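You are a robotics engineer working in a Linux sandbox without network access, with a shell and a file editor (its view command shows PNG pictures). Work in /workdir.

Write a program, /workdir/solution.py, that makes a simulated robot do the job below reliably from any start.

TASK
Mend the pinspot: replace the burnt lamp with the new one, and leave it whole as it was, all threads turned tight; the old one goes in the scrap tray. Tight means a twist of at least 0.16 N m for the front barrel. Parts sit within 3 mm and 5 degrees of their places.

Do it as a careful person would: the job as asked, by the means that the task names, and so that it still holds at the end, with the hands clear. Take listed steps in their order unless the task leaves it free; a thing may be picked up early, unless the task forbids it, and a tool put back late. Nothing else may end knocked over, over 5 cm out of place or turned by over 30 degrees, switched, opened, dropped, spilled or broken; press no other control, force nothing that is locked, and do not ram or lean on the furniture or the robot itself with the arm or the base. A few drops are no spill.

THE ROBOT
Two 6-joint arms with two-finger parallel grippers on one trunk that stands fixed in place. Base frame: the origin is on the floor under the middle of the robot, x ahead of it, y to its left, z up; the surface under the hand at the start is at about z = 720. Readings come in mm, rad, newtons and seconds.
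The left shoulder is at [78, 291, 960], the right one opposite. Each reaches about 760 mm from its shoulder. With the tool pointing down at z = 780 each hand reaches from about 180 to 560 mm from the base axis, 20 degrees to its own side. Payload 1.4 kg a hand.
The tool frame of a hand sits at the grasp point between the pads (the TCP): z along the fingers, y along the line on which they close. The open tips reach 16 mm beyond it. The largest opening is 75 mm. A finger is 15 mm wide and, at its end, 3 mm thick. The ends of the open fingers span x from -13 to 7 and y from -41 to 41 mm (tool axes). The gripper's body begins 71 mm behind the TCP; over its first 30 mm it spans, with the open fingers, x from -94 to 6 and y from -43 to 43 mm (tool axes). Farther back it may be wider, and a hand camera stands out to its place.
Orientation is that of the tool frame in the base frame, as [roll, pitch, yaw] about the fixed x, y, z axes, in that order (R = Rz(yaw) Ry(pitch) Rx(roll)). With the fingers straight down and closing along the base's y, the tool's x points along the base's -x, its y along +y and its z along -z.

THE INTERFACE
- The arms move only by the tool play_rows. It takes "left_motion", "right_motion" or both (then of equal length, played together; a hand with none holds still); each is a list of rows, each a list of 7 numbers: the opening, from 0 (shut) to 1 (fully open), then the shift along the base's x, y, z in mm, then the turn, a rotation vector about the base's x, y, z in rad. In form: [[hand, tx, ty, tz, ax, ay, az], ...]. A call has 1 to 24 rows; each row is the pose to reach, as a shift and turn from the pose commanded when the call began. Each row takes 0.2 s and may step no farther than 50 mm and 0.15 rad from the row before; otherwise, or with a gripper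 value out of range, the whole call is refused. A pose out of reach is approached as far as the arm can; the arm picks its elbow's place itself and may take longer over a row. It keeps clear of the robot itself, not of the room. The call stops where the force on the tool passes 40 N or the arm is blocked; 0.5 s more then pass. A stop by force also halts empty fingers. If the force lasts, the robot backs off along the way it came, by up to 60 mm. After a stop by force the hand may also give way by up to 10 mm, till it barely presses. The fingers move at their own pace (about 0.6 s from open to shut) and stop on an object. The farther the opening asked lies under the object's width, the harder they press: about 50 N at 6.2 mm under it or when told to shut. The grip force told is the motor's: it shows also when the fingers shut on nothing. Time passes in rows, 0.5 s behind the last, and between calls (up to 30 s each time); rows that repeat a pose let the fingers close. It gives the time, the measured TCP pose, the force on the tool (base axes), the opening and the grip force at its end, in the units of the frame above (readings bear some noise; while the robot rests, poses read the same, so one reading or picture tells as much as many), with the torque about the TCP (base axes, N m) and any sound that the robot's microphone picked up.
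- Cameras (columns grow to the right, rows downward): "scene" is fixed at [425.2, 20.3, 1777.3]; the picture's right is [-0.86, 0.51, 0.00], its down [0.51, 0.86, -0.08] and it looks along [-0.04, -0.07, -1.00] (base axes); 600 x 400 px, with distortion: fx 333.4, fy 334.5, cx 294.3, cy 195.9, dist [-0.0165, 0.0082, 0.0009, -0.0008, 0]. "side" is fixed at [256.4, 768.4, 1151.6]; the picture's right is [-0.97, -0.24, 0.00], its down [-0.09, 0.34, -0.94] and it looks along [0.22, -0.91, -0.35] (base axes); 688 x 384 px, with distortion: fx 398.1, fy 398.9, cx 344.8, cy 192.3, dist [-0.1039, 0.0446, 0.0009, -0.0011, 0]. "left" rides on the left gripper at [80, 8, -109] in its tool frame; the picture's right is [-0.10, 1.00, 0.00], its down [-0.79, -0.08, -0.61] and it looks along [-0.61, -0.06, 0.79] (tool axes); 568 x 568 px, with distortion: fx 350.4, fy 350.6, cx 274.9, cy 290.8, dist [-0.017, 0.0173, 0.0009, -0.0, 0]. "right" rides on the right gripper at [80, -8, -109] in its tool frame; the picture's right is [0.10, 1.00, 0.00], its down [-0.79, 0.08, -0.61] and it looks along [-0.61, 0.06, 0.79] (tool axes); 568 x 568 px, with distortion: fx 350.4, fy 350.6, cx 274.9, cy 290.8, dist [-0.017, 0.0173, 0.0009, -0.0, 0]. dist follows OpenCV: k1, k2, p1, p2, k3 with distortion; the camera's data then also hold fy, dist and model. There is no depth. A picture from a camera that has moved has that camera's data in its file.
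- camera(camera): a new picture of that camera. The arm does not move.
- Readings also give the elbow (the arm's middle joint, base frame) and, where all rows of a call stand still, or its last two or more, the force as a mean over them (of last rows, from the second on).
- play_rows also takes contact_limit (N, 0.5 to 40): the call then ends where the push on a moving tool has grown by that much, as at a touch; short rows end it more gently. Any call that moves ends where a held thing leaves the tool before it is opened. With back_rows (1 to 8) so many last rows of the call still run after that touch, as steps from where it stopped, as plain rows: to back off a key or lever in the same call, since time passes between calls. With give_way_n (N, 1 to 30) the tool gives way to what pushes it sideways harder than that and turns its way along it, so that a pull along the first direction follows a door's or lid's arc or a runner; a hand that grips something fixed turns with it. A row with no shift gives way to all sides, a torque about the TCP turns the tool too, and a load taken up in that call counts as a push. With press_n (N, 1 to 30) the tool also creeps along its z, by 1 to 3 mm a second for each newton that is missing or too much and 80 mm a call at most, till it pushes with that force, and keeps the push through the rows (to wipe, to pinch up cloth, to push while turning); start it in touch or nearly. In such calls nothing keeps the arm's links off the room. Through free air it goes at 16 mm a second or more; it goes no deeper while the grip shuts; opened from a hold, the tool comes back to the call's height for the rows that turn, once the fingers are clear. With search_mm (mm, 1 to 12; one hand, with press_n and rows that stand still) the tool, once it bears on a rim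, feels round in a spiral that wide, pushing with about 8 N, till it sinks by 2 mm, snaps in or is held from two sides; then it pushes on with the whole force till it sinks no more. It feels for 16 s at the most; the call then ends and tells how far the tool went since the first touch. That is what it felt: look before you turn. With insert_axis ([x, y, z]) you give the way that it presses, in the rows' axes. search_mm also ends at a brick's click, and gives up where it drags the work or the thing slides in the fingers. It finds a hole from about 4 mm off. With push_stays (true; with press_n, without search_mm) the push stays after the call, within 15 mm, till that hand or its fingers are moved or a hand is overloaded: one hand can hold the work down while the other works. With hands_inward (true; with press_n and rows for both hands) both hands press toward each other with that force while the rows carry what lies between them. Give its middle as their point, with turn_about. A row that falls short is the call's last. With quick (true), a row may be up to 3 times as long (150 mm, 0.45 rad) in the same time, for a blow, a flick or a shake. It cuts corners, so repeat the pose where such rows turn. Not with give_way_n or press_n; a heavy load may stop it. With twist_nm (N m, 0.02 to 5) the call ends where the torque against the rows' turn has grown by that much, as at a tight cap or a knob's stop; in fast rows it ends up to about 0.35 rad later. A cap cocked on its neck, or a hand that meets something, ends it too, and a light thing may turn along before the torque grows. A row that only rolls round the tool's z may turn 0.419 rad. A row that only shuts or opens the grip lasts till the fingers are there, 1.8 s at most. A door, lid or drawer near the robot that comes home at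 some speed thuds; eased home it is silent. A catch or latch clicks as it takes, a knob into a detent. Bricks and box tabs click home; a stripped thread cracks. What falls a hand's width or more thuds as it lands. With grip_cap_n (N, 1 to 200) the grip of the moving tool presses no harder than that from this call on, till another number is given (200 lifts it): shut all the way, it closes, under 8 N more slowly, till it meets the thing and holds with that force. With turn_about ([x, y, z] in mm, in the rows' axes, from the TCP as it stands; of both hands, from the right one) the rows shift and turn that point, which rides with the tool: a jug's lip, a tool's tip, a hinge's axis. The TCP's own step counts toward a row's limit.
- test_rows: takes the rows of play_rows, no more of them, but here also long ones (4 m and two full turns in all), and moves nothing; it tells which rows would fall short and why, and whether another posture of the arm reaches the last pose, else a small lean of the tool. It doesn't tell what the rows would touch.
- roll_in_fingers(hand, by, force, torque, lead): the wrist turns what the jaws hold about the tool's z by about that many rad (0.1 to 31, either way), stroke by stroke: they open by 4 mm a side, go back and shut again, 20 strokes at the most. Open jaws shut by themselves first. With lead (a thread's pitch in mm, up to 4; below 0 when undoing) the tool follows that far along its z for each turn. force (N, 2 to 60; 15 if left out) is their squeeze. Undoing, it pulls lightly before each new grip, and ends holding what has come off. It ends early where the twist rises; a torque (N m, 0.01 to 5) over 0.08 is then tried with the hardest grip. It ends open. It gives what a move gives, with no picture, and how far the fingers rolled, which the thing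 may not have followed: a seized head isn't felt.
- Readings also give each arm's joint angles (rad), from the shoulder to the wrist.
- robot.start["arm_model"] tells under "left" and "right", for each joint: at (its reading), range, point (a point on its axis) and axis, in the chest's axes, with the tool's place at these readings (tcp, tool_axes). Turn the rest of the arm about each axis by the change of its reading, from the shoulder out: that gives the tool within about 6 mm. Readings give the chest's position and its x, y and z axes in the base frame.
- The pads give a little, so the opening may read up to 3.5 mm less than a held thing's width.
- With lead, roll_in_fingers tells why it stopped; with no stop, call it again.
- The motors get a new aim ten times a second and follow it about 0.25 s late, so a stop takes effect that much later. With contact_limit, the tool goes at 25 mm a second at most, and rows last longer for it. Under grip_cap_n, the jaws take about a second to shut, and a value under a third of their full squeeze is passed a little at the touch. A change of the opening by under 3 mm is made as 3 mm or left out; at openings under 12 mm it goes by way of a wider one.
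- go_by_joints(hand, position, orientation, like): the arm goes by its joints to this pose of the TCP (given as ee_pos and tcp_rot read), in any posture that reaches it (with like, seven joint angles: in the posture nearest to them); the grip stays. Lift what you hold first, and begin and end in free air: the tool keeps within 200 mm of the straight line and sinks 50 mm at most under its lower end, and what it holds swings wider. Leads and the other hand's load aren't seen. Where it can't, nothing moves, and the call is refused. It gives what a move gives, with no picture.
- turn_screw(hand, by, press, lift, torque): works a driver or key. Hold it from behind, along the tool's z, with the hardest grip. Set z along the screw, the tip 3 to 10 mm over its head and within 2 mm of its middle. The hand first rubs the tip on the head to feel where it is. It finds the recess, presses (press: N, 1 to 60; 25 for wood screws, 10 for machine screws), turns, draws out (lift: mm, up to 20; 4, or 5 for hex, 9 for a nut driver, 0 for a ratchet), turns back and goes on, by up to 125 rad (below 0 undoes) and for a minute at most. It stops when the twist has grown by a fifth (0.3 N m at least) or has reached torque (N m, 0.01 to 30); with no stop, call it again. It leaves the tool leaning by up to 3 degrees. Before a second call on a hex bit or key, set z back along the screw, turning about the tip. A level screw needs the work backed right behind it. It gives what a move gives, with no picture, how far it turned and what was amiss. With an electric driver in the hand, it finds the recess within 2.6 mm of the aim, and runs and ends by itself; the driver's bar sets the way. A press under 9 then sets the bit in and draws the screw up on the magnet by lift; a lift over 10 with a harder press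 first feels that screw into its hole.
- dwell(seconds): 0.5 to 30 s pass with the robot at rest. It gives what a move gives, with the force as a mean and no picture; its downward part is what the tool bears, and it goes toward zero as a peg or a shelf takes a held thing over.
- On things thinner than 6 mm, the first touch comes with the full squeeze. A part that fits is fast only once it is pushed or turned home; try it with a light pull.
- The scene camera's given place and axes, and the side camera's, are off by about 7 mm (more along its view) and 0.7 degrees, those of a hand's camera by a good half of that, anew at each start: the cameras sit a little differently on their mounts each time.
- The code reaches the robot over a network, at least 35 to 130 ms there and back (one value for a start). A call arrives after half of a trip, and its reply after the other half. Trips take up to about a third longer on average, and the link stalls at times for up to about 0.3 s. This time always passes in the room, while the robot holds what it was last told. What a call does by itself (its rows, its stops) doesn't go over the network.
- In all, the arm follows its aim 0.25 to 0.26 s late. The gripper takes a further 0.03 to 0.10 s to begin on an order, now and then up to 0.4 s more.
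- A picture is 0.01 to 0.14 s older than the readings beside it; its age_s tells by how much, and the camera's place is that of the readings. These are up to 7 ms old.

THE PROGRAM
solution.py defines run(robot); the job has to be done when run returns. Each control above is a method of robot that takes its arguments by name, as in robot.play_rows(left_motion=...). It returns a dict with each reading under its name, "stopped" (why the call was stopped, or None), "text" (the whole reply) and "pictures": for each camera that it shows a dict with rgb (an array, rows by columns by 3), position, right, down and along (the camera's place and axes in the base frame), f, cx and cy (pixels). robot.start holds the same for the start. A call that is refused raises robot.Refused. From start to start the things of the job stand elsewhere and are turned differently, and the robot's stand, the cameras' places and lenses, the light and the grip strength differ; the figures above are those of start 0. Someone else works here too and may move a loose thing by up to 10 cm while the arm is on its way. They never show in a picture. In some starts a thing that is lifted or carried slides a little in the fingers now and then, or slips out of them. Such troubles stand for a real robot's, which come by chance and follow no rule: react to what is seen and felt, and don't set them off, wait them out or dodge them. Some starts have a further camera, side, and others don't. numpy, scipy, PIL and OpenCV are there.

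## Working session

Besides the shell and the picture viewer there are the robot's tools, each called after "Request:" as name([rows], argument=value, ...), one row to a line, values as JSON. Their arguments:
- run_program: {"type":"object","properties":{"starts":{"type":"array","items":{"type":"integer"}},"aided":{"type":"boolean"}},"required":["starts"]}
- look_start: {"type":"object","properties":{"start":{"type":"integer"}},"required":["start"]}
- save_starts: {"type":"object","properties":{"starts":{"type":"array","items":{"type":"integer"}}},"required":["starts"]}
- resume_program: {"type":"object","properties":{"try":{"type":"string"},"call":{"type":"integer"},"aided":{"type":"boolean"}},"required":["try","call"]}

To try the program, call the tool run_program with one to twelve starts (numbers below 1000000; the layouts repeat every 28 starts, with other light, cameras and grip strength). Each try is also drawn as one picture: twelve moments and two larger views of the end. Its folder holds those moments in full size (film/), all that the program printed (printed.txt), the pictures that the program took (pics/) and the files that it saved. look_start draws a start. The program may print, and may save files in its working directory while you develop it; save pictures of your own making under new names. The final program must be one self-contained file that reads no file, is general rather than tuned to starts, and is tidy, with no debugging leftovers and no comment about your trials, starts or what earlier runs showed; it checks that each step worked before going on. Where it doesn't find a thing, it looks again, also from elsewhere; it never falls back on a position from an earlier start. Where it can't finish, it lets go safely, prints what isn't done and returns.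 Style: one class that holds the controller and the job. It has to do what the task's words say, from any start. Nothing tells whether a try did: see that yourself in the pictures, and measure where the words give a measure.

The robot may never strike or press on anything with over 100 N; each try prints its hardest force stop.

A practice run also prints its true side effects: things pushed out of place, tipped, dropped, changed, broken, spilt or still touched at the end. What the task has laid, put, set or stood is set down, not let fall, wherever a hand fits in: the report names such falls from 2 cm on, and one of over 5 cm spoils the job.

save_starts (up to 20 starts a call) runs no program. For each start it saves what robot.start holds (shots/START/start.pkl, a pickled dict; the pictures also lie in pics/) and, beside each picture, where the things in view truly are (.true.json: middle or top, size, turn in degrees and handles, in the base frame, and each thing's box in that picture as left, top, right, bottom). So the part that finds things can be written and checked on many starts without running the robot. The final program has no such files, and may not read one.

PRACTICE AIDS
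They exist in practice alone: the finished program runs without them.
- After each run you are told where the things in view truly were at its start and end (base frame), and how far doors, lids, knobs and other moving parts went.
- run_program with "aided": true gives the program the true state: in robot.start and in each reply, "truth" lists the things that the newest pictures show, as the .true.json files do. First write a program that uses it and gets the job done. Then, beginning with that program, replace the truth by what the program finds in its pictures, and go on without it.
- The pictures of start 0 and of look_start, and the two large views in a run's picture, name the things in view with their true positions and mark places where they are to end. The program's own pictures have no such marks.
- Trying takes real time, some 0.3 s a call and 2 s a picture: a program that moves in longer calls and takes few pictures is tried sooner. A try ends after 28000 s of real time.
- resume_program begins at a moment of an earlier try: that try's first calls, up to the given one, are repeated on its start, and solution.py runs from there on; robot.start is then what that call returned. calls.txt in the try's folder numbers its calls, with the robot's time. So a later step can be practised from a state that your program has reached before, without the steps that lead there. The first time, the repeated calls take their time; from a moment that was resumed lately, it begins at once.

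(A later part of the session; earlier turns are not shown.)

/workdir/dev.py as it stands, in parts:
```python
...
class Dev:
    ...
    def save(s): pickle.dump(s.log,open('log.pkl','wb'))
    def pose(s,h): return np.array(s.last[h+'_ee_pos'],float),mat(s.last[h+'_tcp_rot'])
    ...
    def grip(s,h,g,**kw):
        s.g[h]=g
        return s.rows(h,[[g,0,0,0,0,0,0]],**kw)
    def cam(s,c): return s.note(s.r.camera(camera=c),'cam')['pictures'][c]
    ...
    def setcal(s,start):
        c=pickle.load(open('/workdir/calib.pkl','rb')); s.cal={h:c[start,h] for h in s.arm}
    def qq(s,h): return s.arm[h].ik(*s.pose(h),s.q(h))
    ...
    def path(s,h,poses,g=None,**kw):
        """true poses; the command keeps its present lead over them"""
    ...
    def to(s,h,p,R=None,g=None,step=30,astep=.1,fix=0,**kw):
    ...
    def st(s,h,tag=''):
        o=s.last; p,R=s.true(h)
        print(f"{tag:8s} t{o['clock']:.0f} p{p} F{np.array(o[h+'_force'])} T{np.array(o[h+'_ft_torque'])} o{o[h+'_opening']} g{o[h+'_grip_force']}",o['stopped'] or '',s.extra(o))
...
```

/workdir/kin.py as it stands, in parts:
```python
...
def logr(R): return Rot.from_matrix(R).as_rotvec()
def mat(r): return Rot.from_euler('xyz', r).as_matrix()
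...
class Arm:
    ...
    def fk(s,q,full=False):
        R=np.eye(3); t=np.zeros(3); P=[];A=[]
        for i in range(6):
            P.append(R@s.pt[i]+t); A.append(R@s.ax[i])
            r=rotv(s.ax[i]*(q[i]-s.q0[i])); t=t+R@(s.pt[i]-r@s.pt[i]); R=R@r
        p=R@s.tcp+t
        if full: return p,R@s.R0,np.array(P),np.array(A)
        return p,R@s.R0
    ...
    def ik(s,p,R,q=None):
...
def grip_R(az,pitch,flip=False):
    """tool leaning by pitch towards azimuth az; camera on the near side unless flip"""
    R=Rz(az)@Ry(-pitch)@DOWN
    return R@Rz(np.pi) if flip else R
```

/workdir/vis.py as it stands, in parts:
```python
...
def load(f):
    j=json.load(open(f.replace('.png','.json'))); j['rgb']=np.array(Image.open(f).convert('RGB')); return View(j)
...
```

```bash
mkdir -p /workdir/src && cd /workdir && cat > src/1_geometry.py <<'E'
"""Mend the pinspot: open it, change the lamp, close it again.

The motors' readings are off by degrees, so each arm first calibrates its hand camera on its own
fingers and its joints on the pinspot. From then on every part is placed by fitting its outline in
the hand camera's pictures, on the table as well as in the fingers. Lengths are in mm.
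"""
from types import SimpleNamespace as Record

import cv2
import numpy as np
from scipy.ndimage import map_coordinates
from scipy.optimize import least_squares
from scipy.spatial.transform import Rotation

DEG = np.pi / 180
X, Y, UP = np.eye(3)
TABLE = 720.0
JOINTS = [0, 1, 3, 4, 5, 6]  # the third of the seven readings belongs to no joint


# ---------------------------------------------------------------- rotations and arm kinematics

def norm(v):
    return np.linalg.norm(v, axis=-1)


def unit(v):
    return v / np.maximum(norm(v), 1e-12)[..., None]


def cross(a, b):
    return a[..., [1, 2, 0]] * b[..., [2, 0, 1]] - a[..., [2, 0, 1]] * b[..., [1, 2, 0]]


def wrap(angle):
    return (angle + np.pi) % (2 * np.pi) - np.pi


def heading(v):
    return np.arctan2(v[1], v[0])


def level(azimuth):
    return np.array([np.cos(azimuth), np.sin(azimuth), 0.0])


def rotation(vector):
    return cv2.Rodrigues(np.asarray(vector, float))[0]


def turn_of(matrix):
    return Rotation.from_matrix(matrix).as_rotvec()


def swing(a, b):
    """The least rotation that takes direction a to direction b."""
    axis = cross(a, b)
    return rotation(unit(axis) * np.arctan2(norm(axis), a @ b))


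def leaning(azimuth, lean):
    """Tool axes with the fingers tipped from straight down toward the azimuth, the camera behind."""
    return rotation(UP * azimuth) @ rotation(-Y * lean) @ np.diag([-1.0, 1.0, -1.0])


def forward(arm, q):
    """Tool place, tool axes and Jacobian at these joint angles."""
    R, t, points, axes = np.eye(3), np.zeros(3), np.empty((6, 3)), np.empty((6, 3))
    for i in range(6):
        points[i], axes[i] = R @ arm.points[i] + t, R @ arm.axes[i]
        R = R @ rotation(arm.axes[i] * (q[i] - arm.rest[i]))
        t = points[i] - R @ arm.points[i]
    p = R @ arm.tcp + t
    return p, R @ arm.frame, np.vstack([cross(axes, p - points).T, axes.T])


def inverse(arm, p, R, q):
    """Joint angles near q that give this pose, or None."""
    scale = np.array([.005] * 3 + [1] * 3)
    for _ in range(30):
        p0, R0, J = forward(arm, q)
        error, J = np.r_[p - p0, turn_of(R @ R0.T)] * scale, J * scale[:, None]
        if norm(error) < 3e-5:
            return q
        step = np.linalg.solve(J.T @ J + 1e-4 * np.eye(6), J.T @ error)
        q = q + step * min(1, .5 / abs(step).max())
        q[2] = max(q[2], .02)
    return None


def true_pose(arm, q):
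    p, R, _ = forward(arm, q + arm.offsets)
    return p + arm.shift, R


def posture(arm, p, R, q=None, margin=.03):
    """The joint readings at which the tool truly has this pose, or None if it is out of reach."""
    q = inverse(arm, p - arm.shift, R, (arm.rest if q is None else q) + arm.offsets)
    if q is None:
        return None
    q = q - arm.offsets
    return q if min((q - arm.limits[:, 0]).min(), (arm.limits[:, 1] - q).min()) > margin else None


def eased(count):
    """Shares of a move for so many rows, speeding up and slowing down over a few of them."""
    i = np.arange(count) + .5
    speed = np.minimum(np.minimum(i, count - i), 4)
    return np.cumsum(speed) / speed.sum()

E
cat > src/2_vision.py <<'E'

# ---------------------------------------------------------------- pictures and edge fitting
# An edge sample is a row: point (3), tangent (3), outward direction (3), kind of step.

BRIGHTER, DARKER, ANY = 1, -1, 0  # what the outside of an edge is, beside its inside


def make_view(picture):
    rgb = cv2.GaussianBlur(np.asarray(picture["rgb"], np.float32), (0, 0), .6)
    warmth = cv2.GaussianBlur(rgb[..., 0] - rgb[..., 2], (0, 0), .6)
    axes = np.array([picture["right"], picture["down"], picture["along"]], float).T
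    return Record(rgb=rgb, grey=rgb.mean(2), warmth=warmth, blind=np.zeros(rgb.shape[:2], bool),
                  place=np.array(picture["position"], float), axes=Rotation.from_matrix(axes).as_matrix(),
                  focal=np.array([picture["f"], picture.get("fy", picture["f"])]),
                  centre=np.array([picture["cx"], picture["cy"]]),
                  dist=np.array(picture.get("dist", [0] * 5), float))


def project(view, points):
    local = (points - view.place) @ view.axes
    depth = np.maximum(local[..., 2], 1e-3)
    x, y = np.clip(local[..., 0] / depth, -9, 9), np.clip(local[..., 1] / depth, -9, 9)
    k1, k2, p1, p2, k3 = view.dist
    r2 = np.minimum(x * x + y * y, 2.5)
    gain = 1 + r2 * (k1 + r2 * (k2 + r2 * k3))
    return np.stack([x * gain + 2 * p1 * x * y + p2 * (r2 + 2 * x * x),
                     y * gain + 2 * p2 * x * y + p1 * (r2 + 2 * y * y)], -1) * view.focal + view.centre


def sight(view, pixel, height):
    """The point at this height that the pixel shows."""
    plain = (np.reshape(pixel, (1, 1, 2)) - view.centre) / view.focal
    ray = view.axes @ np.r_[cv2.undistortPoints(plain, np.eye(3), view.dist).ravel(), 1]
    return view.place + ray * (height - view.place[2]) / ray[2]


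def pick(image, pixels, outside=0):
    """The image's values at the nearest pixels."""
    i = np.round(pixels).astype(int)
    x, y = np.clip(i[..., 0], 0, image.shape[1] - 1), np.clip(i[..., 1], 0, image.shape[0] - 1)
    return np.where((x == i[..., 0]) & (y == i[..., 1]), image[y, x], outside)


def shadow(view, hulls, grow=0):
    """The pixels covered by these convex bodies."""
    mask = np.zeros(view.grey.shape, np.uint8)
    for hull in hulls:
        cv2.fillConvexPoly(mask, cv2.convexHull(np.round(project(view, hull)).astype(np.int32)), 1)
    return cv2.dilate(mask, np.ones((2 * grow + 1,) * 2, np.uint8)) > 0


def line(a, b, outward, kind, count):
    a, b = np.array(a, float), np.array(b, float)
    share = (np.arange(count)[:, None] + .5) / count
    return np.c_[a + share * (b - a), np.tile(np.r_[unit(b - a), outward, kind], (count, 1))]


def hidden(profile, points, eye):
    """Which points does a solid of revolution about z hide from the eye?"""
    way = points[:, None] + unit(eye - points)[:, None] * np.arange(3, 160, 3.)[:, None]
    radius = np.interp(way[..., 2], profile[:, 1] + 1e-6 * np.arange(len(profile)), profile[:, 0], 0, 0)
    return (np.hypot(way[..., 0], way[..., 1]) < radius - .3).any(1)


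def outline(profile, eye, spacing=2.5):
    """Edge samples of a solid of revolution about z. Its profile runs from the foot to the top in
    rows of radius, height and a mark: 0 for no edge, 1 for the outline only, 2 for a visible ring."""
    r, z, mark = profile.T
    steps = np.diff(profile[:, :2], axis=0)
    nr, nz = unit(steps)[:, 1], -unit(steps)[:, 0]
    reach, toward = np.hypot(eye[0], eye[1]), heading(eye)
    rows = []
    for i in range(len(steps)):
        lever = nr[i] * r[i] - nz[i] * (eye[2] - z[i])
        if mark[i] and mark[i + 1] and abs(lever) < nr[i] * reach and norm(steps[i]) > spacing:
            for side in (-1, 1):
                e = level(toward + side * np.arccos(lever / (nr[i] * reach)))
                rows.append(line(e * r[i] + UP * z[i], e * r[i + 1] + UP * z[i + 1], e * nr[i] + UP * nz[i],
                                 ANY, int(norm(steps[i]) / spacing)))
        if i and mark[i]:
            angle = np.linspace(-np.pi, np.pi, 2 * int(np.pi * r[i] / spacing) + 1, endpoint=False)
            below, above = (nr[k] * (reach * np.cos(angle) - r[i]) + nz[k] * (eye[2] - z[i]) > 0 for k in (i - 1, i))
            convex = nr[i - 1] * nz[i] - nz[i - 1] * nr[i] > 0
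            e = level(0)[None] * np.cos(toward + angle)[:, None] + Y * np.sin(toward + angle)[:, None]
            ring = np.c_[e * r[i] + UP * z[i], cross(UP, e), e * (nr[i - 1] + nr[i]) + UP * (nz[i - 1] + nz[i]), 0 * angle]
            ring[below & above, 6:9] = (e * steps[i, 0] + UP * steps[i, 1])[below & above]
            rows.append(ring[(below != above) & convex | below & above & (mark[i] == 2)])
    rows = np.vstack(rows)
    return rows[~hidden(profile, rows[:, :3], eye)]


def image_edges(view, model, p, R):
    """The model's edge samples that are in sight: points, pixels, outward normals and kinds."""
    rows = model((view.place - p) @ R)
    points = p + rows[:, :3] @ R.T
    pixels = project(view, points)
    along = project(view, points + .5 * rows[:, 3:6] @ R.T) - pixels
    out = project(view, points + .5 * rows[:, 6:9] @ R.T) - pixels
    normals = unit(along[:, ::-1] * [1, -1])
    normals *= np.where((normals * out).sum(1) < 0, -1, 1)[:, None]
    seen = ~pick(view.blind, pixels, True) & (pixels > 3).all(1) & (pixels < np.array(view.grey.shape[::-1]) - 4).all(1)
    return points[seen], pixels[seen], normals[seen], rows[seen, 9]


def find_edges(view, pixels, normals, kinds, span):
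    """How far along its normal each edge truly lies, and whether there is one."""
    offsets = np.arange(-span - 1, span + 1.01, .5)
    at = pixels[:, None] + offsets[:, None] * normals[:, None]
    at = at + np.array([-1, 0, 1])[:, None, None, None] * (normals[:, ::-1] * [-1, 1])[:, None]
    grey, warmth = (map_coordinates(image, [at[..., 1], at[..., 0]], order=1, mode="nearest").mean(0)
                    for image in (view.grey, view.warmth))
    grey, warmth, offsets = grey[:, 2:] - grey[:, :-2], warmth[:, 2:] - warmth[:, :-2], offsets[1:-1]
    step = np.where(kinds[:, None] == ANY, np.hypot(grey, warmth), grey * kinds[:, None])
    k = np.argmax((step * np.exp(-.5 * (offsets / (1.2 * span)) ** 2))[:, 1:-1], 1) + 1
    a, b, c = (step[np.arange(len(k)), k + j] for j in (-1, 0, 1))
    shift = offsets[k] + .25 * (a - c) / np.minimum(a - 2 * b + c, -1e-6)
    return shift - .18 * kinds, (b >= a) & (b >= c) & (b > 5)  # blur shifts an edge to its dark side


def trust(shifts, turns, frame=np.eye(3)):
    """The information matrix of a pose known to these spreads along and about the frame's axes."""
    both = np.kron(np.eye(2), frame)
    return both @ np.diag(np.r_[np.ones(3) * shifts, np.ones(3) * turns * DEG] ** -2.) @ both.T


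def fit_pose(sightings, p, R, prior, spans=(8, 5, 3, 2, 2), centre=None):
    """Fit a pose to the edges in (view, model) pairs. The prior holds about the centre pose.
    The score is the share of edge samples that are met."""
    p0, R0 = centre or (p, R)
    fit = Record(p=p, R=R, score=0.0, count=0, information=np.zeros((6, 6)))
    for span in spans:
        slopes, gaps, total = [np.zeros((0, 6))], [np.zeros(0)], 0
        for view, model in sightings:
            points, pixels, normals, kinds = image_edges(view, model, fit.p, fit.R)
            if len(points):
                gap, found = find_edges(view, pixels, normals, kinds, span)
                slope = np.stack([((project(view, points + .1 * e) - pixels) * normals).sum(1) * 10 for e in np.eye(3)], 1)
                slopes.append(np.c_[slope, cross(points - fit.p, slope)][found])
                gaps.append(gap[found])
                total += len(points)
        J, gap, x = np.vstack(slopes), np.concatenate(gaps), np.zeros(6)
        off = np.r_[fit.p - p0, turn_of(fit.R @ R0.T)]
        for width in (max(span * .6, 1), max(span * .35, .6), max(span * .25, .5), max(span * .25, .5)):
            weight = 2 / (1 + ((J @ x - gap) / width) ** 2) ** 2
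            fit.information = J.T @ (J * weight[:, None])
            x = np.linalg.solve(fit.information + prior, J.T @ (weight * gap) - prior @ off)
        fit.p, fit.R = fit.p + x[:3], rotation(x[3:]) @ fit.R
        fit.count = int((abs(J @ x - gap) < 1).sum())
        fit.score = fit.count / max(total, 30)
    return fit


def best_shift(view, model, p, R, shifts):
    """Of these shifts of the model, the one that lays it best on the picture's edges, and how well."""
    points, _, normals, kinds = image_edges(view, model, p, R)
    if len(points) < 10:
        return np.zeros(3), 0.0
    keep = slice(None, None, 1 + len(points) // 100)
    soft = cv2.GaussianBlur(np.log(view.grey + 15), (0, 0), 2)
    gy, gx = np.where(view.blind, 0, np.gradient(soft))
    pixels = project(view, points[keep] + shifts[:, None])
    step = pick(gx, pixels) * normals[keep, 0] + pick(gy, pixels) * normals[keep, 1]
    merit = np.clip(np.where(kinds[keep] == ANY, abs(step), step * kinds[keep]), -.02, .1).mean(1)
    return shifts[merit.argmax()], merit.max()


def lattice(frame, spans, steps):
    """Shifts along the frame's axes, up to the spans both ways."""
    ticks = [np.arange(-(span // step), span // step + 1) * step for span, step in zip(spans, steps)]
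    return np.stack(np.meshgrid(*ticks), -1).reshape(-1, 3) @ frame.T

E
cat > src/3_models.py <<'E'

# ---------------------------------------------------------------- the shapes of things

# Corners of a finger in tool axes, y counted outward from its pad.
FINGER = np.array([[5.4, 0, 15.9], [-8, 0, 15.1], [-38.6, .5, -28], [8, 1.6, 13.2], [8.2, 6.3, -14.3],
                   [8.5, 18.8, -44.6], [8.5, 22, -64], [-64, 0, -64], [-64, 22, -64]])
PALM = np.array([[9, y, z] for y in (-48, 0, 48) for z in (-58, -110)], float)

LAMP = np.array([[0, 0, 0], [8, 0, 1], [8, 19, 1], [9, 20, 1], [14, 27, 1], [16.5, 36, 1], [17, 40, 1], [17, 47, 1], [0, 47, 0]])
TUBE = np.array([[0, 0, 0], [22.5, 0, 1], [22.5, 55, 1], [0, 55, 0]])
STACK = np.array([[0, 0, 0], [22.5, 0, 1], [22.5, 55, 2], [22.5, 68.5, 1], [0, 68.5, 0]])
BARREL = np.array([[0, 0, 0], [28, 0, 1], [28, 92, 1], [0, 92, 0]])
HOUSING = np.array([[0, 12, 0], [47, 12, 0], [47, 50, 0], [31, 52, 0], [31, 60, 0], [0, 60, 0]])
SOCKET = np.array([[0, 60, 0], [23, 60, 1], [23, 69.5, 1], [17.5, 69.5, 0], [17.5, 76, 1], [0, 76, 0]])


def fingers(opening):
    return [FINGER * [1, side, 1] + Y * side * opening / 2 for side in (-1, 1)]


def finger_edges(opening):
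    rows = []
    for side, (tip, heel, root, nail, joint, knuckle, *_) in zip((-1, 1), fingers(opening)):
        rows += [line(nail, joint, Y * side, BRIGHTER, 12), line(joint, knuckle, Y * side, BRIGHTER, 12),
                 line(.7 * tip + .3 * nail, .3 * tip + .7 * nail, UP, BRIGHTER, 3)]
        if opening > 50:
            rows += [line(tip, heel, -Y * side, BRIGHTER, 6), line(heel, root, -Y * side, BRIGHTER, 16)]
    rows = np.vstack(rows)
    rows[:, :3] -= .05 * rows[:, 6:9]
    return lambda eye: rows


def plate_edges(eye):
    """The pinspot's foot plate, with its rounded edges, and the label on it."""
    rows = []
    for out, half, length in ((X, 60, 71), (-X, 60, 71), (Y, 75, 56), (-Y, 75, 56)):
        along = cross(UP, out)
        core = out * (half - 3) + UP * (5 if eye @ out > half else 9.3)
        normal = unit(cross(along, eye - core))
        normal *= np.sign(normal @ out)
        rows.append(line(core + 3 * normal - along * length, core + 3 * normal + along * length, normal, BRIGHTER, 30))
    for x, out in ((-54, -X), (-38, X)):
        rows.append(line([x, -33, 12.5], [x, 33, 12.5], out, DARKER, 16))
    for out in (Y, -Y):
        rows.append(line(out * 35 + [-52, 0, 12.5], out * 35 + [-40, 0, 12.5], out, DARKER, 6))
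    return np.vstack(rows)

E
cat > build.sh <<'E'
#!/bin/sh
cd /workdir && cat src/[0-9]*.py > core.py
E
chmod +x build.sh; ./build.sh; python - <<'E'
import pickle
from core import *
E
python - <<'E'
import pickle,sys
sys.path.insert(0,'/workdir')
import re
print(open('/workdir/t9.py').read()[:0])
E
cat > dv.py <<'E'
"""dev helpers"""
import pickle,json,glob
from core import *
from PIL import Image
np.set_printoptions(precision=2,suppress=True,linewidth=170)
def canvas(v,s=2,gamma=.7): return cv2.resize(((np.clip(v.rgb,0,255)/255.)**gamma*255).astype(np.uint8),None,fx=s,fy=s,interpolation=cv2.INTER_CUBIC)
def dots(im,us,col=(0,255,0),s=2):
    for u in us:
        if abs(u).max()<5000: cv2.circle(im,(int(round((u[0]+.5)*s-.5)),int(round((u[1]+.5)*s-.5))),1,col,-1)
def overlay(v,items,s=2,size=None,pad=15,rot=True):
    """items: (model,p,R)"""
    im=canvas(v,s); U=[]
    for m,p,R in items:
        P,u,n,k=image_edges(v,m,p,R)
        if not len(u): continue
        d,ok=find_edges(v,u,n,k,2); ok&=abs(d)<1
        dots(im,u[ok],(0,255,0),s); dots(im,u[~ok],(255,0,0),s); U.append(u)
    if U and size:
        U=np.vstack(U); c=(U.min(0)+U.max(0))/2; w=max((U.max(0)-U.min(0)).max()/2+pad,30)
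        M=np.array([[size/(2*w*s),0,size/2-c[0]*size/(2*w)],[0,size/(2*w*s),size/2-c[1]*size/(2*w)]])
        im=cv2.warpAffine(im,M,(size,size),flags=cv2.INTER_AREA)
    elif size: im=cv2.resize(im,(size,size),interpolation=cv2.INTER_AREA)
    return im[::-1,::-1] if rot else im
def sheet(ims,cols,f='/workdir/v/a.png'):
    H=max(i.shape[0] for i in ims);W=max(i.shape[1] for i in ims); cols=min(cols,len(ims))
    o=np.zeros((H*((len(ims)+cols-1)//cols),W*cols,3),np.uint8)
    for k,i in enumerate(ims): o[k//cols*H:k//cols*H+i.shape[0],k%cols*W:k%cols*W+i.shape[1]]=i
    Image.fromarray(o).save(f)
def loadpic(f):
    j=json.load(open(f.replace('.png','.json'))); j['rgb']=np.array(Image.open(f).convert('RGB')); return j
E
cat > t14.py <<'E'
from dv import *
import kin
from dev import Dev
cal=pickle.load(open('calib.pkl','rb'))[0,'left']; A=kin.Arm(pickle.load(open('shots/0/start.pkl','rb')),'left')
def plate(eye):
    r=plate_edges(eye); return r[~hidden(np.array([[0,12],[47,12],[47,50],[31,52],[31,150],[0,150.]]),r[:,:3],eye)|(abs(r[:,1])<40)&(abs(r[:,0])<50)]
V={}
for run in(9,10,11):
    L=[l for l in pickle.load(open(f'runs/{run:03d}_start0/log.pkl','rb')) if l[0]=='cam']
    for i,(tag,rd,pics,tr,cmd) in enumerate(L):
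        v=make_view(pics['left']); q=A.ik(np.array(rd['left_ee_pos']),kin.mat(rd['left_tcp_rot']),np.array(rd['left_joint angles'])[JOINTS])
        p,R=A.fk(q+cal[0]); p=p+cal[1]; v.place=p+R@cal[2][0]; v.axes=R@cal[2][1]; v.tool=(p,R); v.opening=rd['left_opening']
        v.blind=shadow(v,[p+h@R.T for h in fingers(v.opening)+[PALM]],4)
        f=fit_pose([(v,plate)],np.array([405,30,720.]),np.eye(3),trust(4,1))
        v.pin=f; v.truth={t['name']:t for t in tr if 'centre' in t}; V[run,i]=v
        print(run,i,f.p,turn_of(f.R)/DEG,round(f.score,2),f.count,v.opening)
pickle.dump(V,open('v0.pkl','wb'))
def crop(v,P,w,s):
    c=project(v,np.array(P,float)); im=canvas(v,s); x,y=(c*s).astype(int); return np.ascontiguousarray(im[max(0,y-w*s):y+w*s,max(0,x-w*s):x+w*s][::-1,::-1])
sheet([crop(V[9,13],[405,30,805],85,4),crop(V[11,0],[405,30,820],85,4)],2)
E
python t14.py
```

```text
9 0 [407.11  30.69 720.45] [-0.06  0.09 -0.24] 0.9 28 54.0
9 1 [402.56  30.87 717.3 ] [ 0.26  0.32 -0.05] 0.91 40 54.0
9 2 [402.9   30.95 717.47] [ 0.21  0.25 -0.08] 0.91 41 74.8
9 3 [404.81  31.36 716.08] [0.14 0.06 0.09] 0.99 77 74.8
9 4 [405.08  29.26 718.56] [-0.11  0.16 -0.03] 0.95 104 74.8
9 5 [404.92  29.02 719.41] [-0.01  0.12  0.37] 0.92 82 74.8
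9 6 [405.67  29.85 719.12] [-0.27  0.16 -0.3 ] 0.96 117 74.8
9 7 [405.12  29.27 719.57] [0.36 0.43 0.34] 0.93 71 74.8
9 8 [404.36  28.25 719.59] [0.46 0.41 0.2 ] 0.92 72 44.0
9 9 [406.42  28.7  718.97] [0.3  0.11 0.09] 0.98 44 44.0
9 10 [403.53  29.19 717.99] [ 0.53 -1.02  0.22] 0.64 81 44.0
9 11 [404.49  30.51 716.54] [0.36 0.22 0.21] 0.72 92 75.0
9 12 [404.28  28.42 718.64] [-0.06  0.07 -0.01] 0.95 101 75.0
9 13 [404.63  29.17 719.92] [0.14 0.43 0.66] 0.89 66 75.0
9 14 [404.57  29.07 719.31] [-0.02  0.11 -0.45] 0.98 119 75.0
10 0 [403.98  27.85 719.61] [ 0.1   0.13 -0.09] 0.95 82 75.0
10 1 [405.02  29.03 719.43] [ 0.02  0.11 -0.  ] 0.87 75 33.2
10 2 [405.18  29.16 719.54] [-0.06  0.09 -0.01] 0.92 79 33.2
10 3 [404.74  29.05 719.22] [0.07 0.18 0.16] 0.94 83 33.2
10 4 [405.24  29.92 719.52] [0.28 0.34 0.34] 0.97 85 32.8
10 5 [403.92  29.05 719.63] [-0.14  0.23 -0.03] 0.9 79 33.0
10 6 [404.95  30.   719.55] [0.09 0.17 0.04] 0.99 99 33.4
10 7 [404.33  29.63 719.95] [-0.07  0.25 -0.23] 0.95 92 33.4
11 0 [404.48  29.29 720.01] [-0.22  0.29 -0.33] 0.97 91 33.4
11 1 [405.56  30.43 719.66] [-0.24  0.32 -0.11] 0.96 75 33.4
11 2 [404.89  31.01 719.16] [-0.2   0.37 -0.15] 0.97 94 33.4
11 3 [404.37  30.41 718.02] [ 0.76  0.45 -0.56] 0.49 53 33.2
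```

View /workdir/v/a.png

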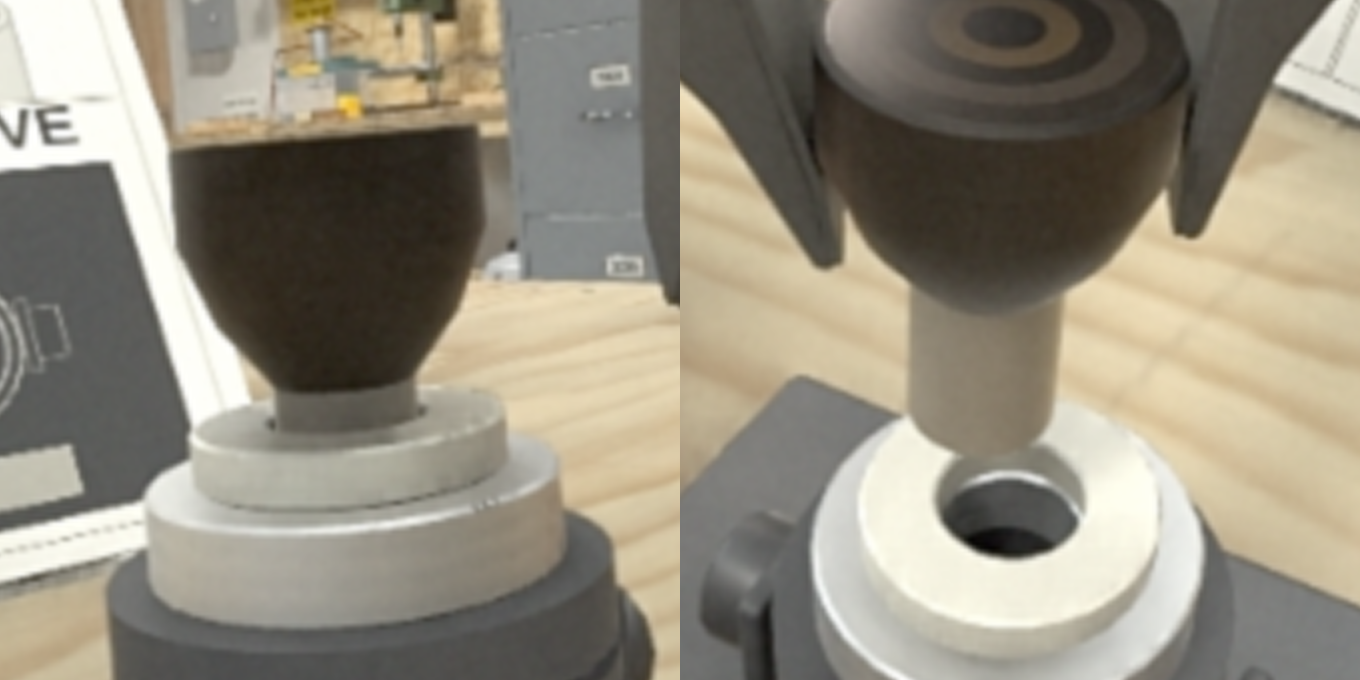

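```bash
cd /workdir && cat > prof.py <<'E'
from dv import *
def fitshape(obs,make,x0,sd,iters=(4,3,2,2,2)):
    """obs: list of [view,p,R,prior,(p0,R0)]; make(x)->model"""
    x=np.array(x0,float); n=len(x); sd=np.ones(n)*sd
    for span in iters:
        H=np.diag(sd**-2.); b=(np.array(x0)-x)/sd**2; sc=[]
        for o in obs:
            v,p,R,prior,c=o; m=make(x); f=fit_pose([(v,m)],p,R,prior,(span,span),c); o[1],o[2]=p,R=f.p,f.R; sc.append(f.score)
            P,u,nn,k=image_edges(v,m,p,R); d,ok=find_edges(v,u,nn,k,span)
            sl=np.stack([((project(v,P+.1*e)-u)*nn).sum(1)*10 for e in np.eye(3)],1); J=[]
            for i in range(n):
                P2,u2,n2,_=image_edges(v,make(x+.03*np.eye(n)[i]),p,R)
                D=norm(P2[None]-P[:,None]); j=D.argmin(1); J.append(np.where(D.min(1)<1.5,((u2[j]-u)*nn).sum(1)/.03,0))
                ok&=D.min(1)<.15
            J=np.c_[np.array(J).T,sl,cross(P-p,sl)][ok]; d=d[ok]; w=2/(1+(d/max(.6,span*.35))**2)**2
            h=J.T@(J*w[:,None]); g=J.T@(w*d); h[n:,n:]+=prior; g[n:]-=prior@np.r_[p-c[0],turn_of(R@c[1].T)]
            K=h[:n,n:]@np.linalg.inv(h[n:,n:]); H+=h[:n,:n]-K@h[n:,:n]; b+=g[:n]-K@g[n:]
        x=x+np.linalg.solve(H,b)
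    print(x,'+-',np.sqrt(np.diag(np.linalg.inv(H))),'scores',np.array(sc)); return x
E
cat > t15.py <<'E'
from prof import *
V=pickle.load(open('v0.pkl','rb'))
def ob(k,z,s=.15,t=.1):
    f=V[k].pin; p=f.p+f.R@[0,0,z]; return [V[k],p,f.R,trust(s,t),(p,f.R)]
# socket
mk=lambda x:(lambda eye:outline(np.array([[0,40,0],[x[6],40,0],[x[6],x[0],1],[x[1],x[0],2],[x[1],x[2],1],[x[3],x[2],0],[x[3],x[4],1],[x[5],x[4],2],[0,x[4],0]]),eye,2))
O=[ob(k,0) for k in((11,0),(11,1),(11,2),(9,9))]
x=fitshape(O,mk,[60,23,69.5,17.5,76,9,28],2); ims=[overlay(o[0],[(mk(x),o[1],o[2])],3,400) for o in O[:2]]
# lamp
ml=lambda x:(lambda eye:outline(np.array([[0,0,0],[x[0],0,1],[x[0],x[1],1],[x[2],x[3],1],[x[4],x[5],1],[x[6],x[7],1],[0,x[7],0]]),eye,1.5))
O=[ob(k,60.5,.3,.3) for k in((9,12),(9,13),(9,14),(10,0))]
for k in((11,0),(11,1),(11,2)):
    p=np.array(V[k].truth['burnt lamp']['centre'])-[0,0,23.5]; O.append([V[k],p,np.eye(3),trust(1,1),(p,np.eye(3))])
x=fitshape(O,ml,[8,20,14,28,17,37,17,47],2,(5,4,3,3,2,2)); ims+=[overlay(o[0],[(ml(x),o[1],o[2])],3,400) for o in O[1:6:3]]
print([o[1] for o in O])
ms=lambda x:(lambda eye:outline(np.array([[0,0,0],[x[0],0,1],[x[0],x[1],2],[x[2],x[1]+.3,1],[x[2],x[3],1],[0,x[3],0]]),eye,2))
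O=[ob(k,69.5,[1,1,.2],1) for k in((9,4),(9,5),(9,6),(9,7),(9,8))]
x=fitshape(O,ms,[22.5,55,22.5,68.5],2); ims+=[overlay(o[0],[(ms(x),o[1],o[2])],3,400) for o in O[1:4:2]]
print([o[1] for o in O])
mb=lambda x:(lambda eye:outline(np.array([[0,0,0],[x[0]-x[1],0,1],[x[0],x[1],1],[x[0],x[2]-x[3],1],[x[0]-x[3],x[2],1],[0,x[2],0]]),eye,2.5))
O=[]
for k in((9,0),(9,1),(9,2),(9,3)):
    p=np.array(V[k].truth['front barrel']['centre'])-[0,0,46]; O.append([V[k],p,np.eye(3),trust(2,2),(p,np.eye(3))])
x=fitshape(O,mb,[28,1,92,1],[.2,1,.2,1],(8,5,4,3,2,2)); ims+=[overlay(o[0],[(mb(x),o[1],o[2])],3,400) for o in O[1:3]]
print([(o[1],turn_of(o[2])/DEG) for o in O])
sheet(ims,4)
E
python t15.py
```

```text
[59.99 23.03 69.22 17.41 75.5   8.93 28.  ] +- [0.19 0.05 0.17 0.09 0.2  0.15 2.  ] scores [0.67 0.78 0.73 0.55]
[ 7.94 19.92 13.42 26.65 17.14 35.66 17.11 46.65] +- [0.04 0.19 0.17 0.33 0.07 0.29 0.06 0.13] scores [0.68 0.65 0.67 0.72 0.9  0.91 0.87]
[array([404.36,  28.22, 779.44]), array([405.08,  29.22, 780.45]), array([404.66,  28.85, 779.79]), array([403.93,  27.64, 780.22]), array([401.87,  32.5 , 812.1 ]), array([401.91,  33.31, 841.87]), array([404.07,  31.06, 798.81])]
[22.75 55.44 22.7  68.63] +- [0.04 0.09 0.06 0.09] scores [0.84 0.9  0.71 0.79 0.78]
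[array([404.98,  29.63, 788.05]), array([404.69,  29.23, 789.05]), array([405.51,  30.12, 788.58]), array([404.87,  29.87, 789.06]), array([404.71,  28.9 , 789.04])]
[28.04  0.7  91.97  0.7 ] +- [0.13 0.49 0.19 0.32] scores [0.89 0.73 0.79 0.94]
[(array([406.03,  30.15, 899.22]), array([0.23, 0.7 , 0.  ])), (array([441.73, 167.27, 740.4 ]), array([-0.75,  1.13, -0.  ])), (array([432.8 , 169.31, 718.12]), array([-0.  , -0.02,  0.  ])), (array([433.16, 170.67, 718.61]), array([ 0.11, -0.37, -0.  ]))]
```

View /workdir/v/a.png

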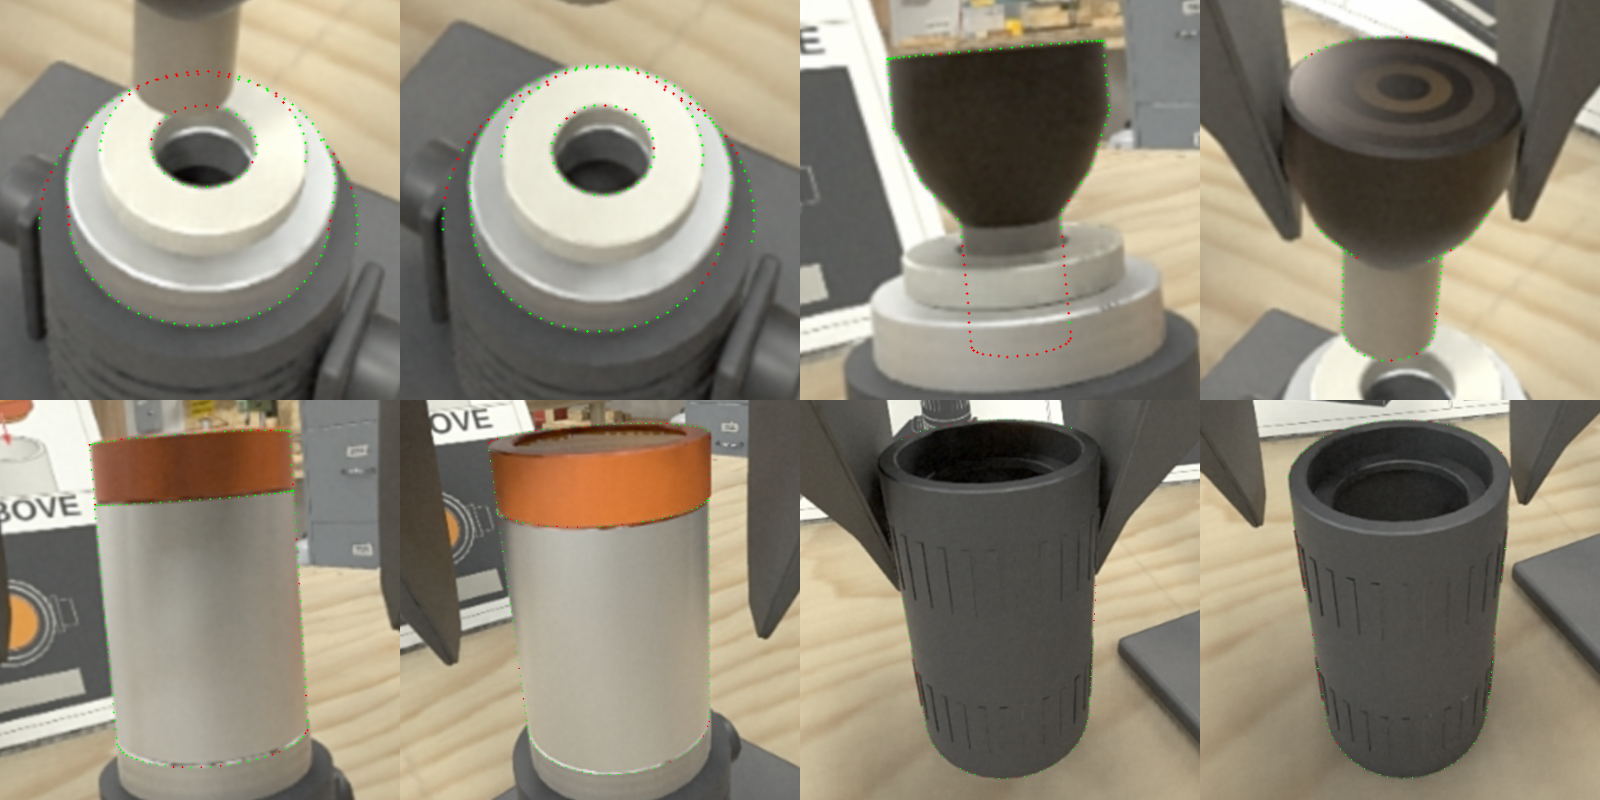

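```bash
cd /workdir && tail -3 runs/010_start0/calls.txt; cat > solution.py <<'E'
import sys,time; sys.path.insert(0,'/workdir')
from dev import *
r=np.radians
def run(robot):
    D=Dev(robot); D.setcal(0); h='left'; D.g[h]=0
    D.grip(h,0,grip_cap_n=35)
    for dx,dy in((0,0),(2,0),(0,-2.5),(-3,1),(2.5,2.5)):
        D.cmd[h]=D.pose(h)
        D.to(h,[405,30,870],step=6); D.to(h,[405+dx,30+dy,845],fix=1,step=6); D.to(h,[405+dx,30+dy,837],fix=3,step=3); D.st(h,'above'); D.cam(h); D.tr('burnt lamp')
        D.rows(h,[[0]*7]*2,press_n=6,search_mm=5,insert_axis=[0,0,-1]); D.st(h,'search')
        D.cam(h); D.tr('burnt lamp')
E
```

```text
134 193.6 s play_rows
135 194.9 s play_rows
136 195.0 s camera
```

Request:
resume_program(try="runs/011_start0", call=139, aided=true)

```text
start 0: the program crashed; ended at 260 s after 33 calls; force stops 0; side effects: ps burnt is still touched; picture: runs/016_start0/film.png
truly, at the start (base frame, mm): amber filter lens middle [405.0, 30.0, 848.0], turned -90.0 degrees; new lamp middle [422.0, 278.0, 734.0], turned -62.0 degrees; front barrel middle [405.0, 30.0, 826.0], turned -90.0 degrees; scrap tray top [408.0, -300.0, 724.0], turned -52.0 degrees; pinspot body middle [405.0, 30.0, 758.0], turned -90.0 degrees; lamp block middle [326.0, 314.0, 729.0], turned -77.0 degrees; scrap tray middle [408.0, -300.0, 736.0], turned -52.0 degrees
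truly, at the end (base frame, mm): lens tube middle [368.0, 150.0, 747.0], turned -90.0 degrees; amber filter lens middle [368.0, 150.0, 778.0], turned -92.0 degrees; new lamp middle [422.0, 278.0, 734.0], turned -62.0 degrees; front barrel middle [446.0, 172.0, 766.0], turned -84.0 degrees; burnt lamp middle [379.0, 52.0, 818.0], turned -44.0 degrees; scrap tray top [408.0, -300.0, 724.0], turned -52.0 degrees; pinspot body middle [405.0, 30.0, 758.0], turned -90.0 degrees; scrap tray middle [408.0, -300.0, 736.0], turned -52.0 degrees; lamp block middle [326.0, 314.0, 729.0], turned -77.0 degrees; pinspot leaflet middle [725.0, 77.0, 853.0], turned -102.0 degrees
 2 (left hand): it sank and bears again, or is held from two sides; the commanded pose is now the measured one
     truth burnt lamp [405.0, 30.0, 804.0] [34.0, 34.0, 47.0] yaw -43.0 tilt 1
above    t225 p[406.75  30.41 834.81] F[-1.5  0.3  0.5] T[-0.01 -0.04  0.02] o33.4 g30.3  
     truth burnt lamp [406.0, 30.0, 821.0] [34.0, 34.0, 47.0] yaw -43.0 tilt 0
search   t232 p[404.8   29.76 817.95] F[ 0.9  0.6 -3. ] T[ 0.41  0.24 -0.04] o33.4 g29.9 stopped in row 2 (left hand): it sank and bears again, or is held from two sides; the commanded pose is now the measured one the left tool went since the first touch: [-0.7, 0.4, -1.0] | heard: snap | stopped in row 2 (left hand): it sank and bears again, or is held from two sides; the commanded pose is now the measured one
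     truth burnt lamp [405.0, 30.0, 804.0] [34.0, 34.0, 47.0] yaw -43.0 tilt 1
above    t240 p[404.6   27.21 836.56] F[-0.1 -1.3 -0.8] T[0.04 0.   0.01] o33.4 g30.1  
     truth burnt lamp [405.0, 28.0, 822.0] [34.0, 34.0, 47.0] yaw -44.0 tilt 0
search   t258 p[408.01  30.64 832.37] F[-6.5  1.8  8. ] T[-0.13 -0.17  0.03] o33.2 g29.2  the left tool went since the first touch: [-0.2, 2.9, 0.0]
     truth burnt lamp [409.0, 27.0, 820.0] [34.0, 34.0, 47.0] yaw -44.0 tilt 9
Traceback (most recent call last):
  File "solution.py", line 9, in run
    D.to(h,[405,30,870],step=6); D.to(h,[405+dx,30+dy,845],fix=1,step=6); D.to(h,[405+dx,30+dy,837],fix=3,step=3); D.st(h,'above'); D.cam(h); D.tr('burnt lamp')
                                 ~~~~^^^^^^^^^^^^^^^^^^^^^^^^^^^^^^^^^^^
  File "/workdir/dev.py", line 78, in to
    o=s.path(h,[(p0+(p-p0)*t,rotv(dr*t)@R0) for t in np.arange(1,n+1)/n],g,**kw)
  File "/workdir/dev.py", line 72, in path
    o=s.rows(h,[[s.g[h],*(p-p0),*logr(R@R0.T)] for p,R in R_[i:i+24]],**kw)
  File "/workdir/dev.py", line 30, in rows
    return s.note(s.r.play_rows(**{h+'_motion':[[float(x) for x in r] for r in rows]},**kw),'move')
                  ~~~~~~~~~~~~~^^^^^^^^^^^^^^^^^^^^^^^^^^^^^^^^^^^^^^^^^^^^^^^^^^^^^^^^^^^^
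Refused: row 1 steps farther than a row can; nothing moved
```

```bash
cd /workdir && cat > solution.py <<'E'
import sys,time; sys.path.insert(0,'/workdir')
from dev import *
r=np.radians
def run(robot):
    D=Dev(robot); D.setcal(0); h='left'; D.g[h]=0; A=D.arm[h]; rng=np.random.default_rng(1)
    D.to(h,[405,30,880],step=6); R=grip_R(r(0),r(30)); D.to(h,[480,100,880],R,step=10,astep=.05,hold=0) if 0 else D.to(h,[480,100,880],R,step=10,astep=.05)
    def play(q0,qs):
        p0,R0=A.fk(q0); P=[A.fk(q) for q in qs]
        D.rows(h,[[0,*(p-p0),*logr(Rr@R0.T)] for p,Rr in P])
    def step(p,mode,n=2):
        q0=D.qq(h); q1=A.ik(p,R,q0); amp=np.array([5,10,10,12,10,8])/1000
        qs=[q0+(q1-q0)*(i+1)/n for i in range(n)]
        if mode==1: qs+=[q1+amp*k for k in(1,-.85,.7,-.55,.4,-.25,.1)]
        if mode==2: qs+=[q1+amp*k for k in(1,1,-.8,-.8,.6,.6,-.4,-.4,.2,.2)]
        if mode==3: qs=[q+amp*.5*(-1)**i for i,q in enumerate(qs)]
        play(q0,qs+[q1]*2); return D.pose(h)[0]-p
    c=D.pose(h)[0]
    for mode in(0,1,2):
        E=[]
        for k in range(8):
            p=c+rng.normal(0,4,3); E.append([step(p,mode) for i in range(4)])
        print('settle mode',mode,'rms per iteration',np.sqrt((np.array(E)**2).mean(0)).tolist().__repr__() and np.sqrt((np.array(E)**2).mean(0)).round(2).tolist())
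    for mode,n in((0,1),(0,4),(0,12),(3,12)):
        E=[]
        for k in range(8):
            step(c+[0,0,10],0,3); step(c,0,3); step(c,0); p=D.pose(h)[0]; E.append(step(p-[0,0,6],mode,n))
        print('descent',mode,n,'mean',np.mean(E,0),'sd',np.std(E,0))
E
```

```text
(no output)
```

Request:
resume_program(try="runs/011_start0", call=139)

```text
start 0: the program ran to its end; ended at 661 s after 226 calls; force stops 0; side effects: ps burnt is still touched; picture: runs/017_start0/film.png
truly, at the start (base frame, mm): amber filter lens middle [405.0, 30.0, 848.0], turned -90.0 degrees; new lamp middle [422.0, 278.0, 734.0], turned -62.0 degrees; front barrel middle [405.0, 30.0, 826.0], turned -90.0 degrees; scrap tray top [408.0, -300.0, 724.0], turned -52.0 degrees; pinspot body middle [405.0, 30.0, 758.0], turned -90.0 degrees; lamp block middle [326.0, 314.0, 729.0], turned -77.0 degrees; scrap tray middle [408.0, -300.0, 736.0], turned -52.0 degrees
truly, at the end (base frame, mm): lens tube middle [368.0, 150.0, 747.0], turned -90.0 degrees; amber filter lens middle [368.0, 150.0, 778.0], turned -92.0 degrees; new lamp middle [422.0, 278.0, 734.0], turned -62.0 degrees; front barrel middle [446.0, 172.0, 766.0], turned -84.0 degrees; burnt lamp middle [478.0, 101.0, 864.0], turned -75.0 degrees; scrap tray top [408.0, -300.0, 724.0], turned -52.0 degrees; pinspot body middle [405.0, 30.0, 758.0], turned -90.0 degrees; pinspot leaflet middle [725.0, 77.0, 853.0], turned -102.0 degrees; scrap tray middle [408.0, -300.0, 736.0], turned -52.0 degrees; lamp block middle [326.0, 314.0, 729.0], turned -77.0 degrees
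settle mode 0 rms per iteration [[0.96, 1.36, 3.48], [0.46, 0.47, 1.16], [0.5, 0.5, 1.5], [0.57, 0.51, 1.57]]
settle mode 1 rms per iteration [[0.99, 0.78, 1.53], [1.07, 1.02, 0.93], [1.26, 1.0, 1.95], [1.12, 0.56, 1.58]]
settle mode 2 rms per iteration [[0.64, 0.96, 1.61], [0.55, 1.04, 1.34], [1.11, 0.82, 1.53], [1.18, 1.06, 1.67]]
descent 0 1 mean [0.01 0.03 2.11] sd [0.77 0.69 1.4 ]
descent 0 4 mean [0.06 0.05 3.28] sd [0.58 0.51 1.12]
descent 0 12 mean [0.01 0.04 2.6 ] sd [0.84 0.54 1.07]
descent 3 12 mean [ 0.48 -0.1  -0.71] sd [0.55 0.75 1.57]
```

```bash
cd /workdir && cat > t16.py <<'E'
from dv import *
ims=[]
for s in (1,7,12,21,24,27):
    st=pickle.load(open(f'shots/{s}/start.pkl','rb')); v=make_view(st['pictures']['left'])
    L=np.log(cv2.GaussianBlur(v.rgb,(0,0),1)+4); warm=L[...,0]-L[...,2]; red=L[...,0]-L[...,1]
    m=(warm>.15)&(v.grey>60); m[284:]=0; w0,r0,g0=np.median(warm[m]),np.median(red[m]),np.median(v.grey[m])
    hand=np.median(warm[470:560,150:400]),np.median(red[470:560,150:400]),np.median(v.grey[470:560,150:400])
    print(s,np.array([w0,r0,g0]),np.array(hand))
    a=np.clip((warm-w0+.6)*200,0,255).astype(np.uint8); a=cv2.applyColorMap(a,cv2.COLORMAP_TURBO)[...,::-1]
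    ims.append(np.ascontiguousarray(a[:400][::-1,::-1]))
sheet(ims,3)
E
python t16.py
```

```text
1 [  0.34   0.1  133.95] [-0.04 -0.03 45.66]
7 [  0.33   0.11 158.42] [-0.01 -0.01 54.22]
12 [  0.28   0.06 139.85] [-0.1  -0.07 38.42]
21 [  0.33   0.12 124.61] [-0.03  0.   38.92]
24 [  0.4    0.12 112.93] [ 0.02 -0.01 29.36]
27 [  0.44   0.15 150.68] [ 0.1   0.04 35.54]
```

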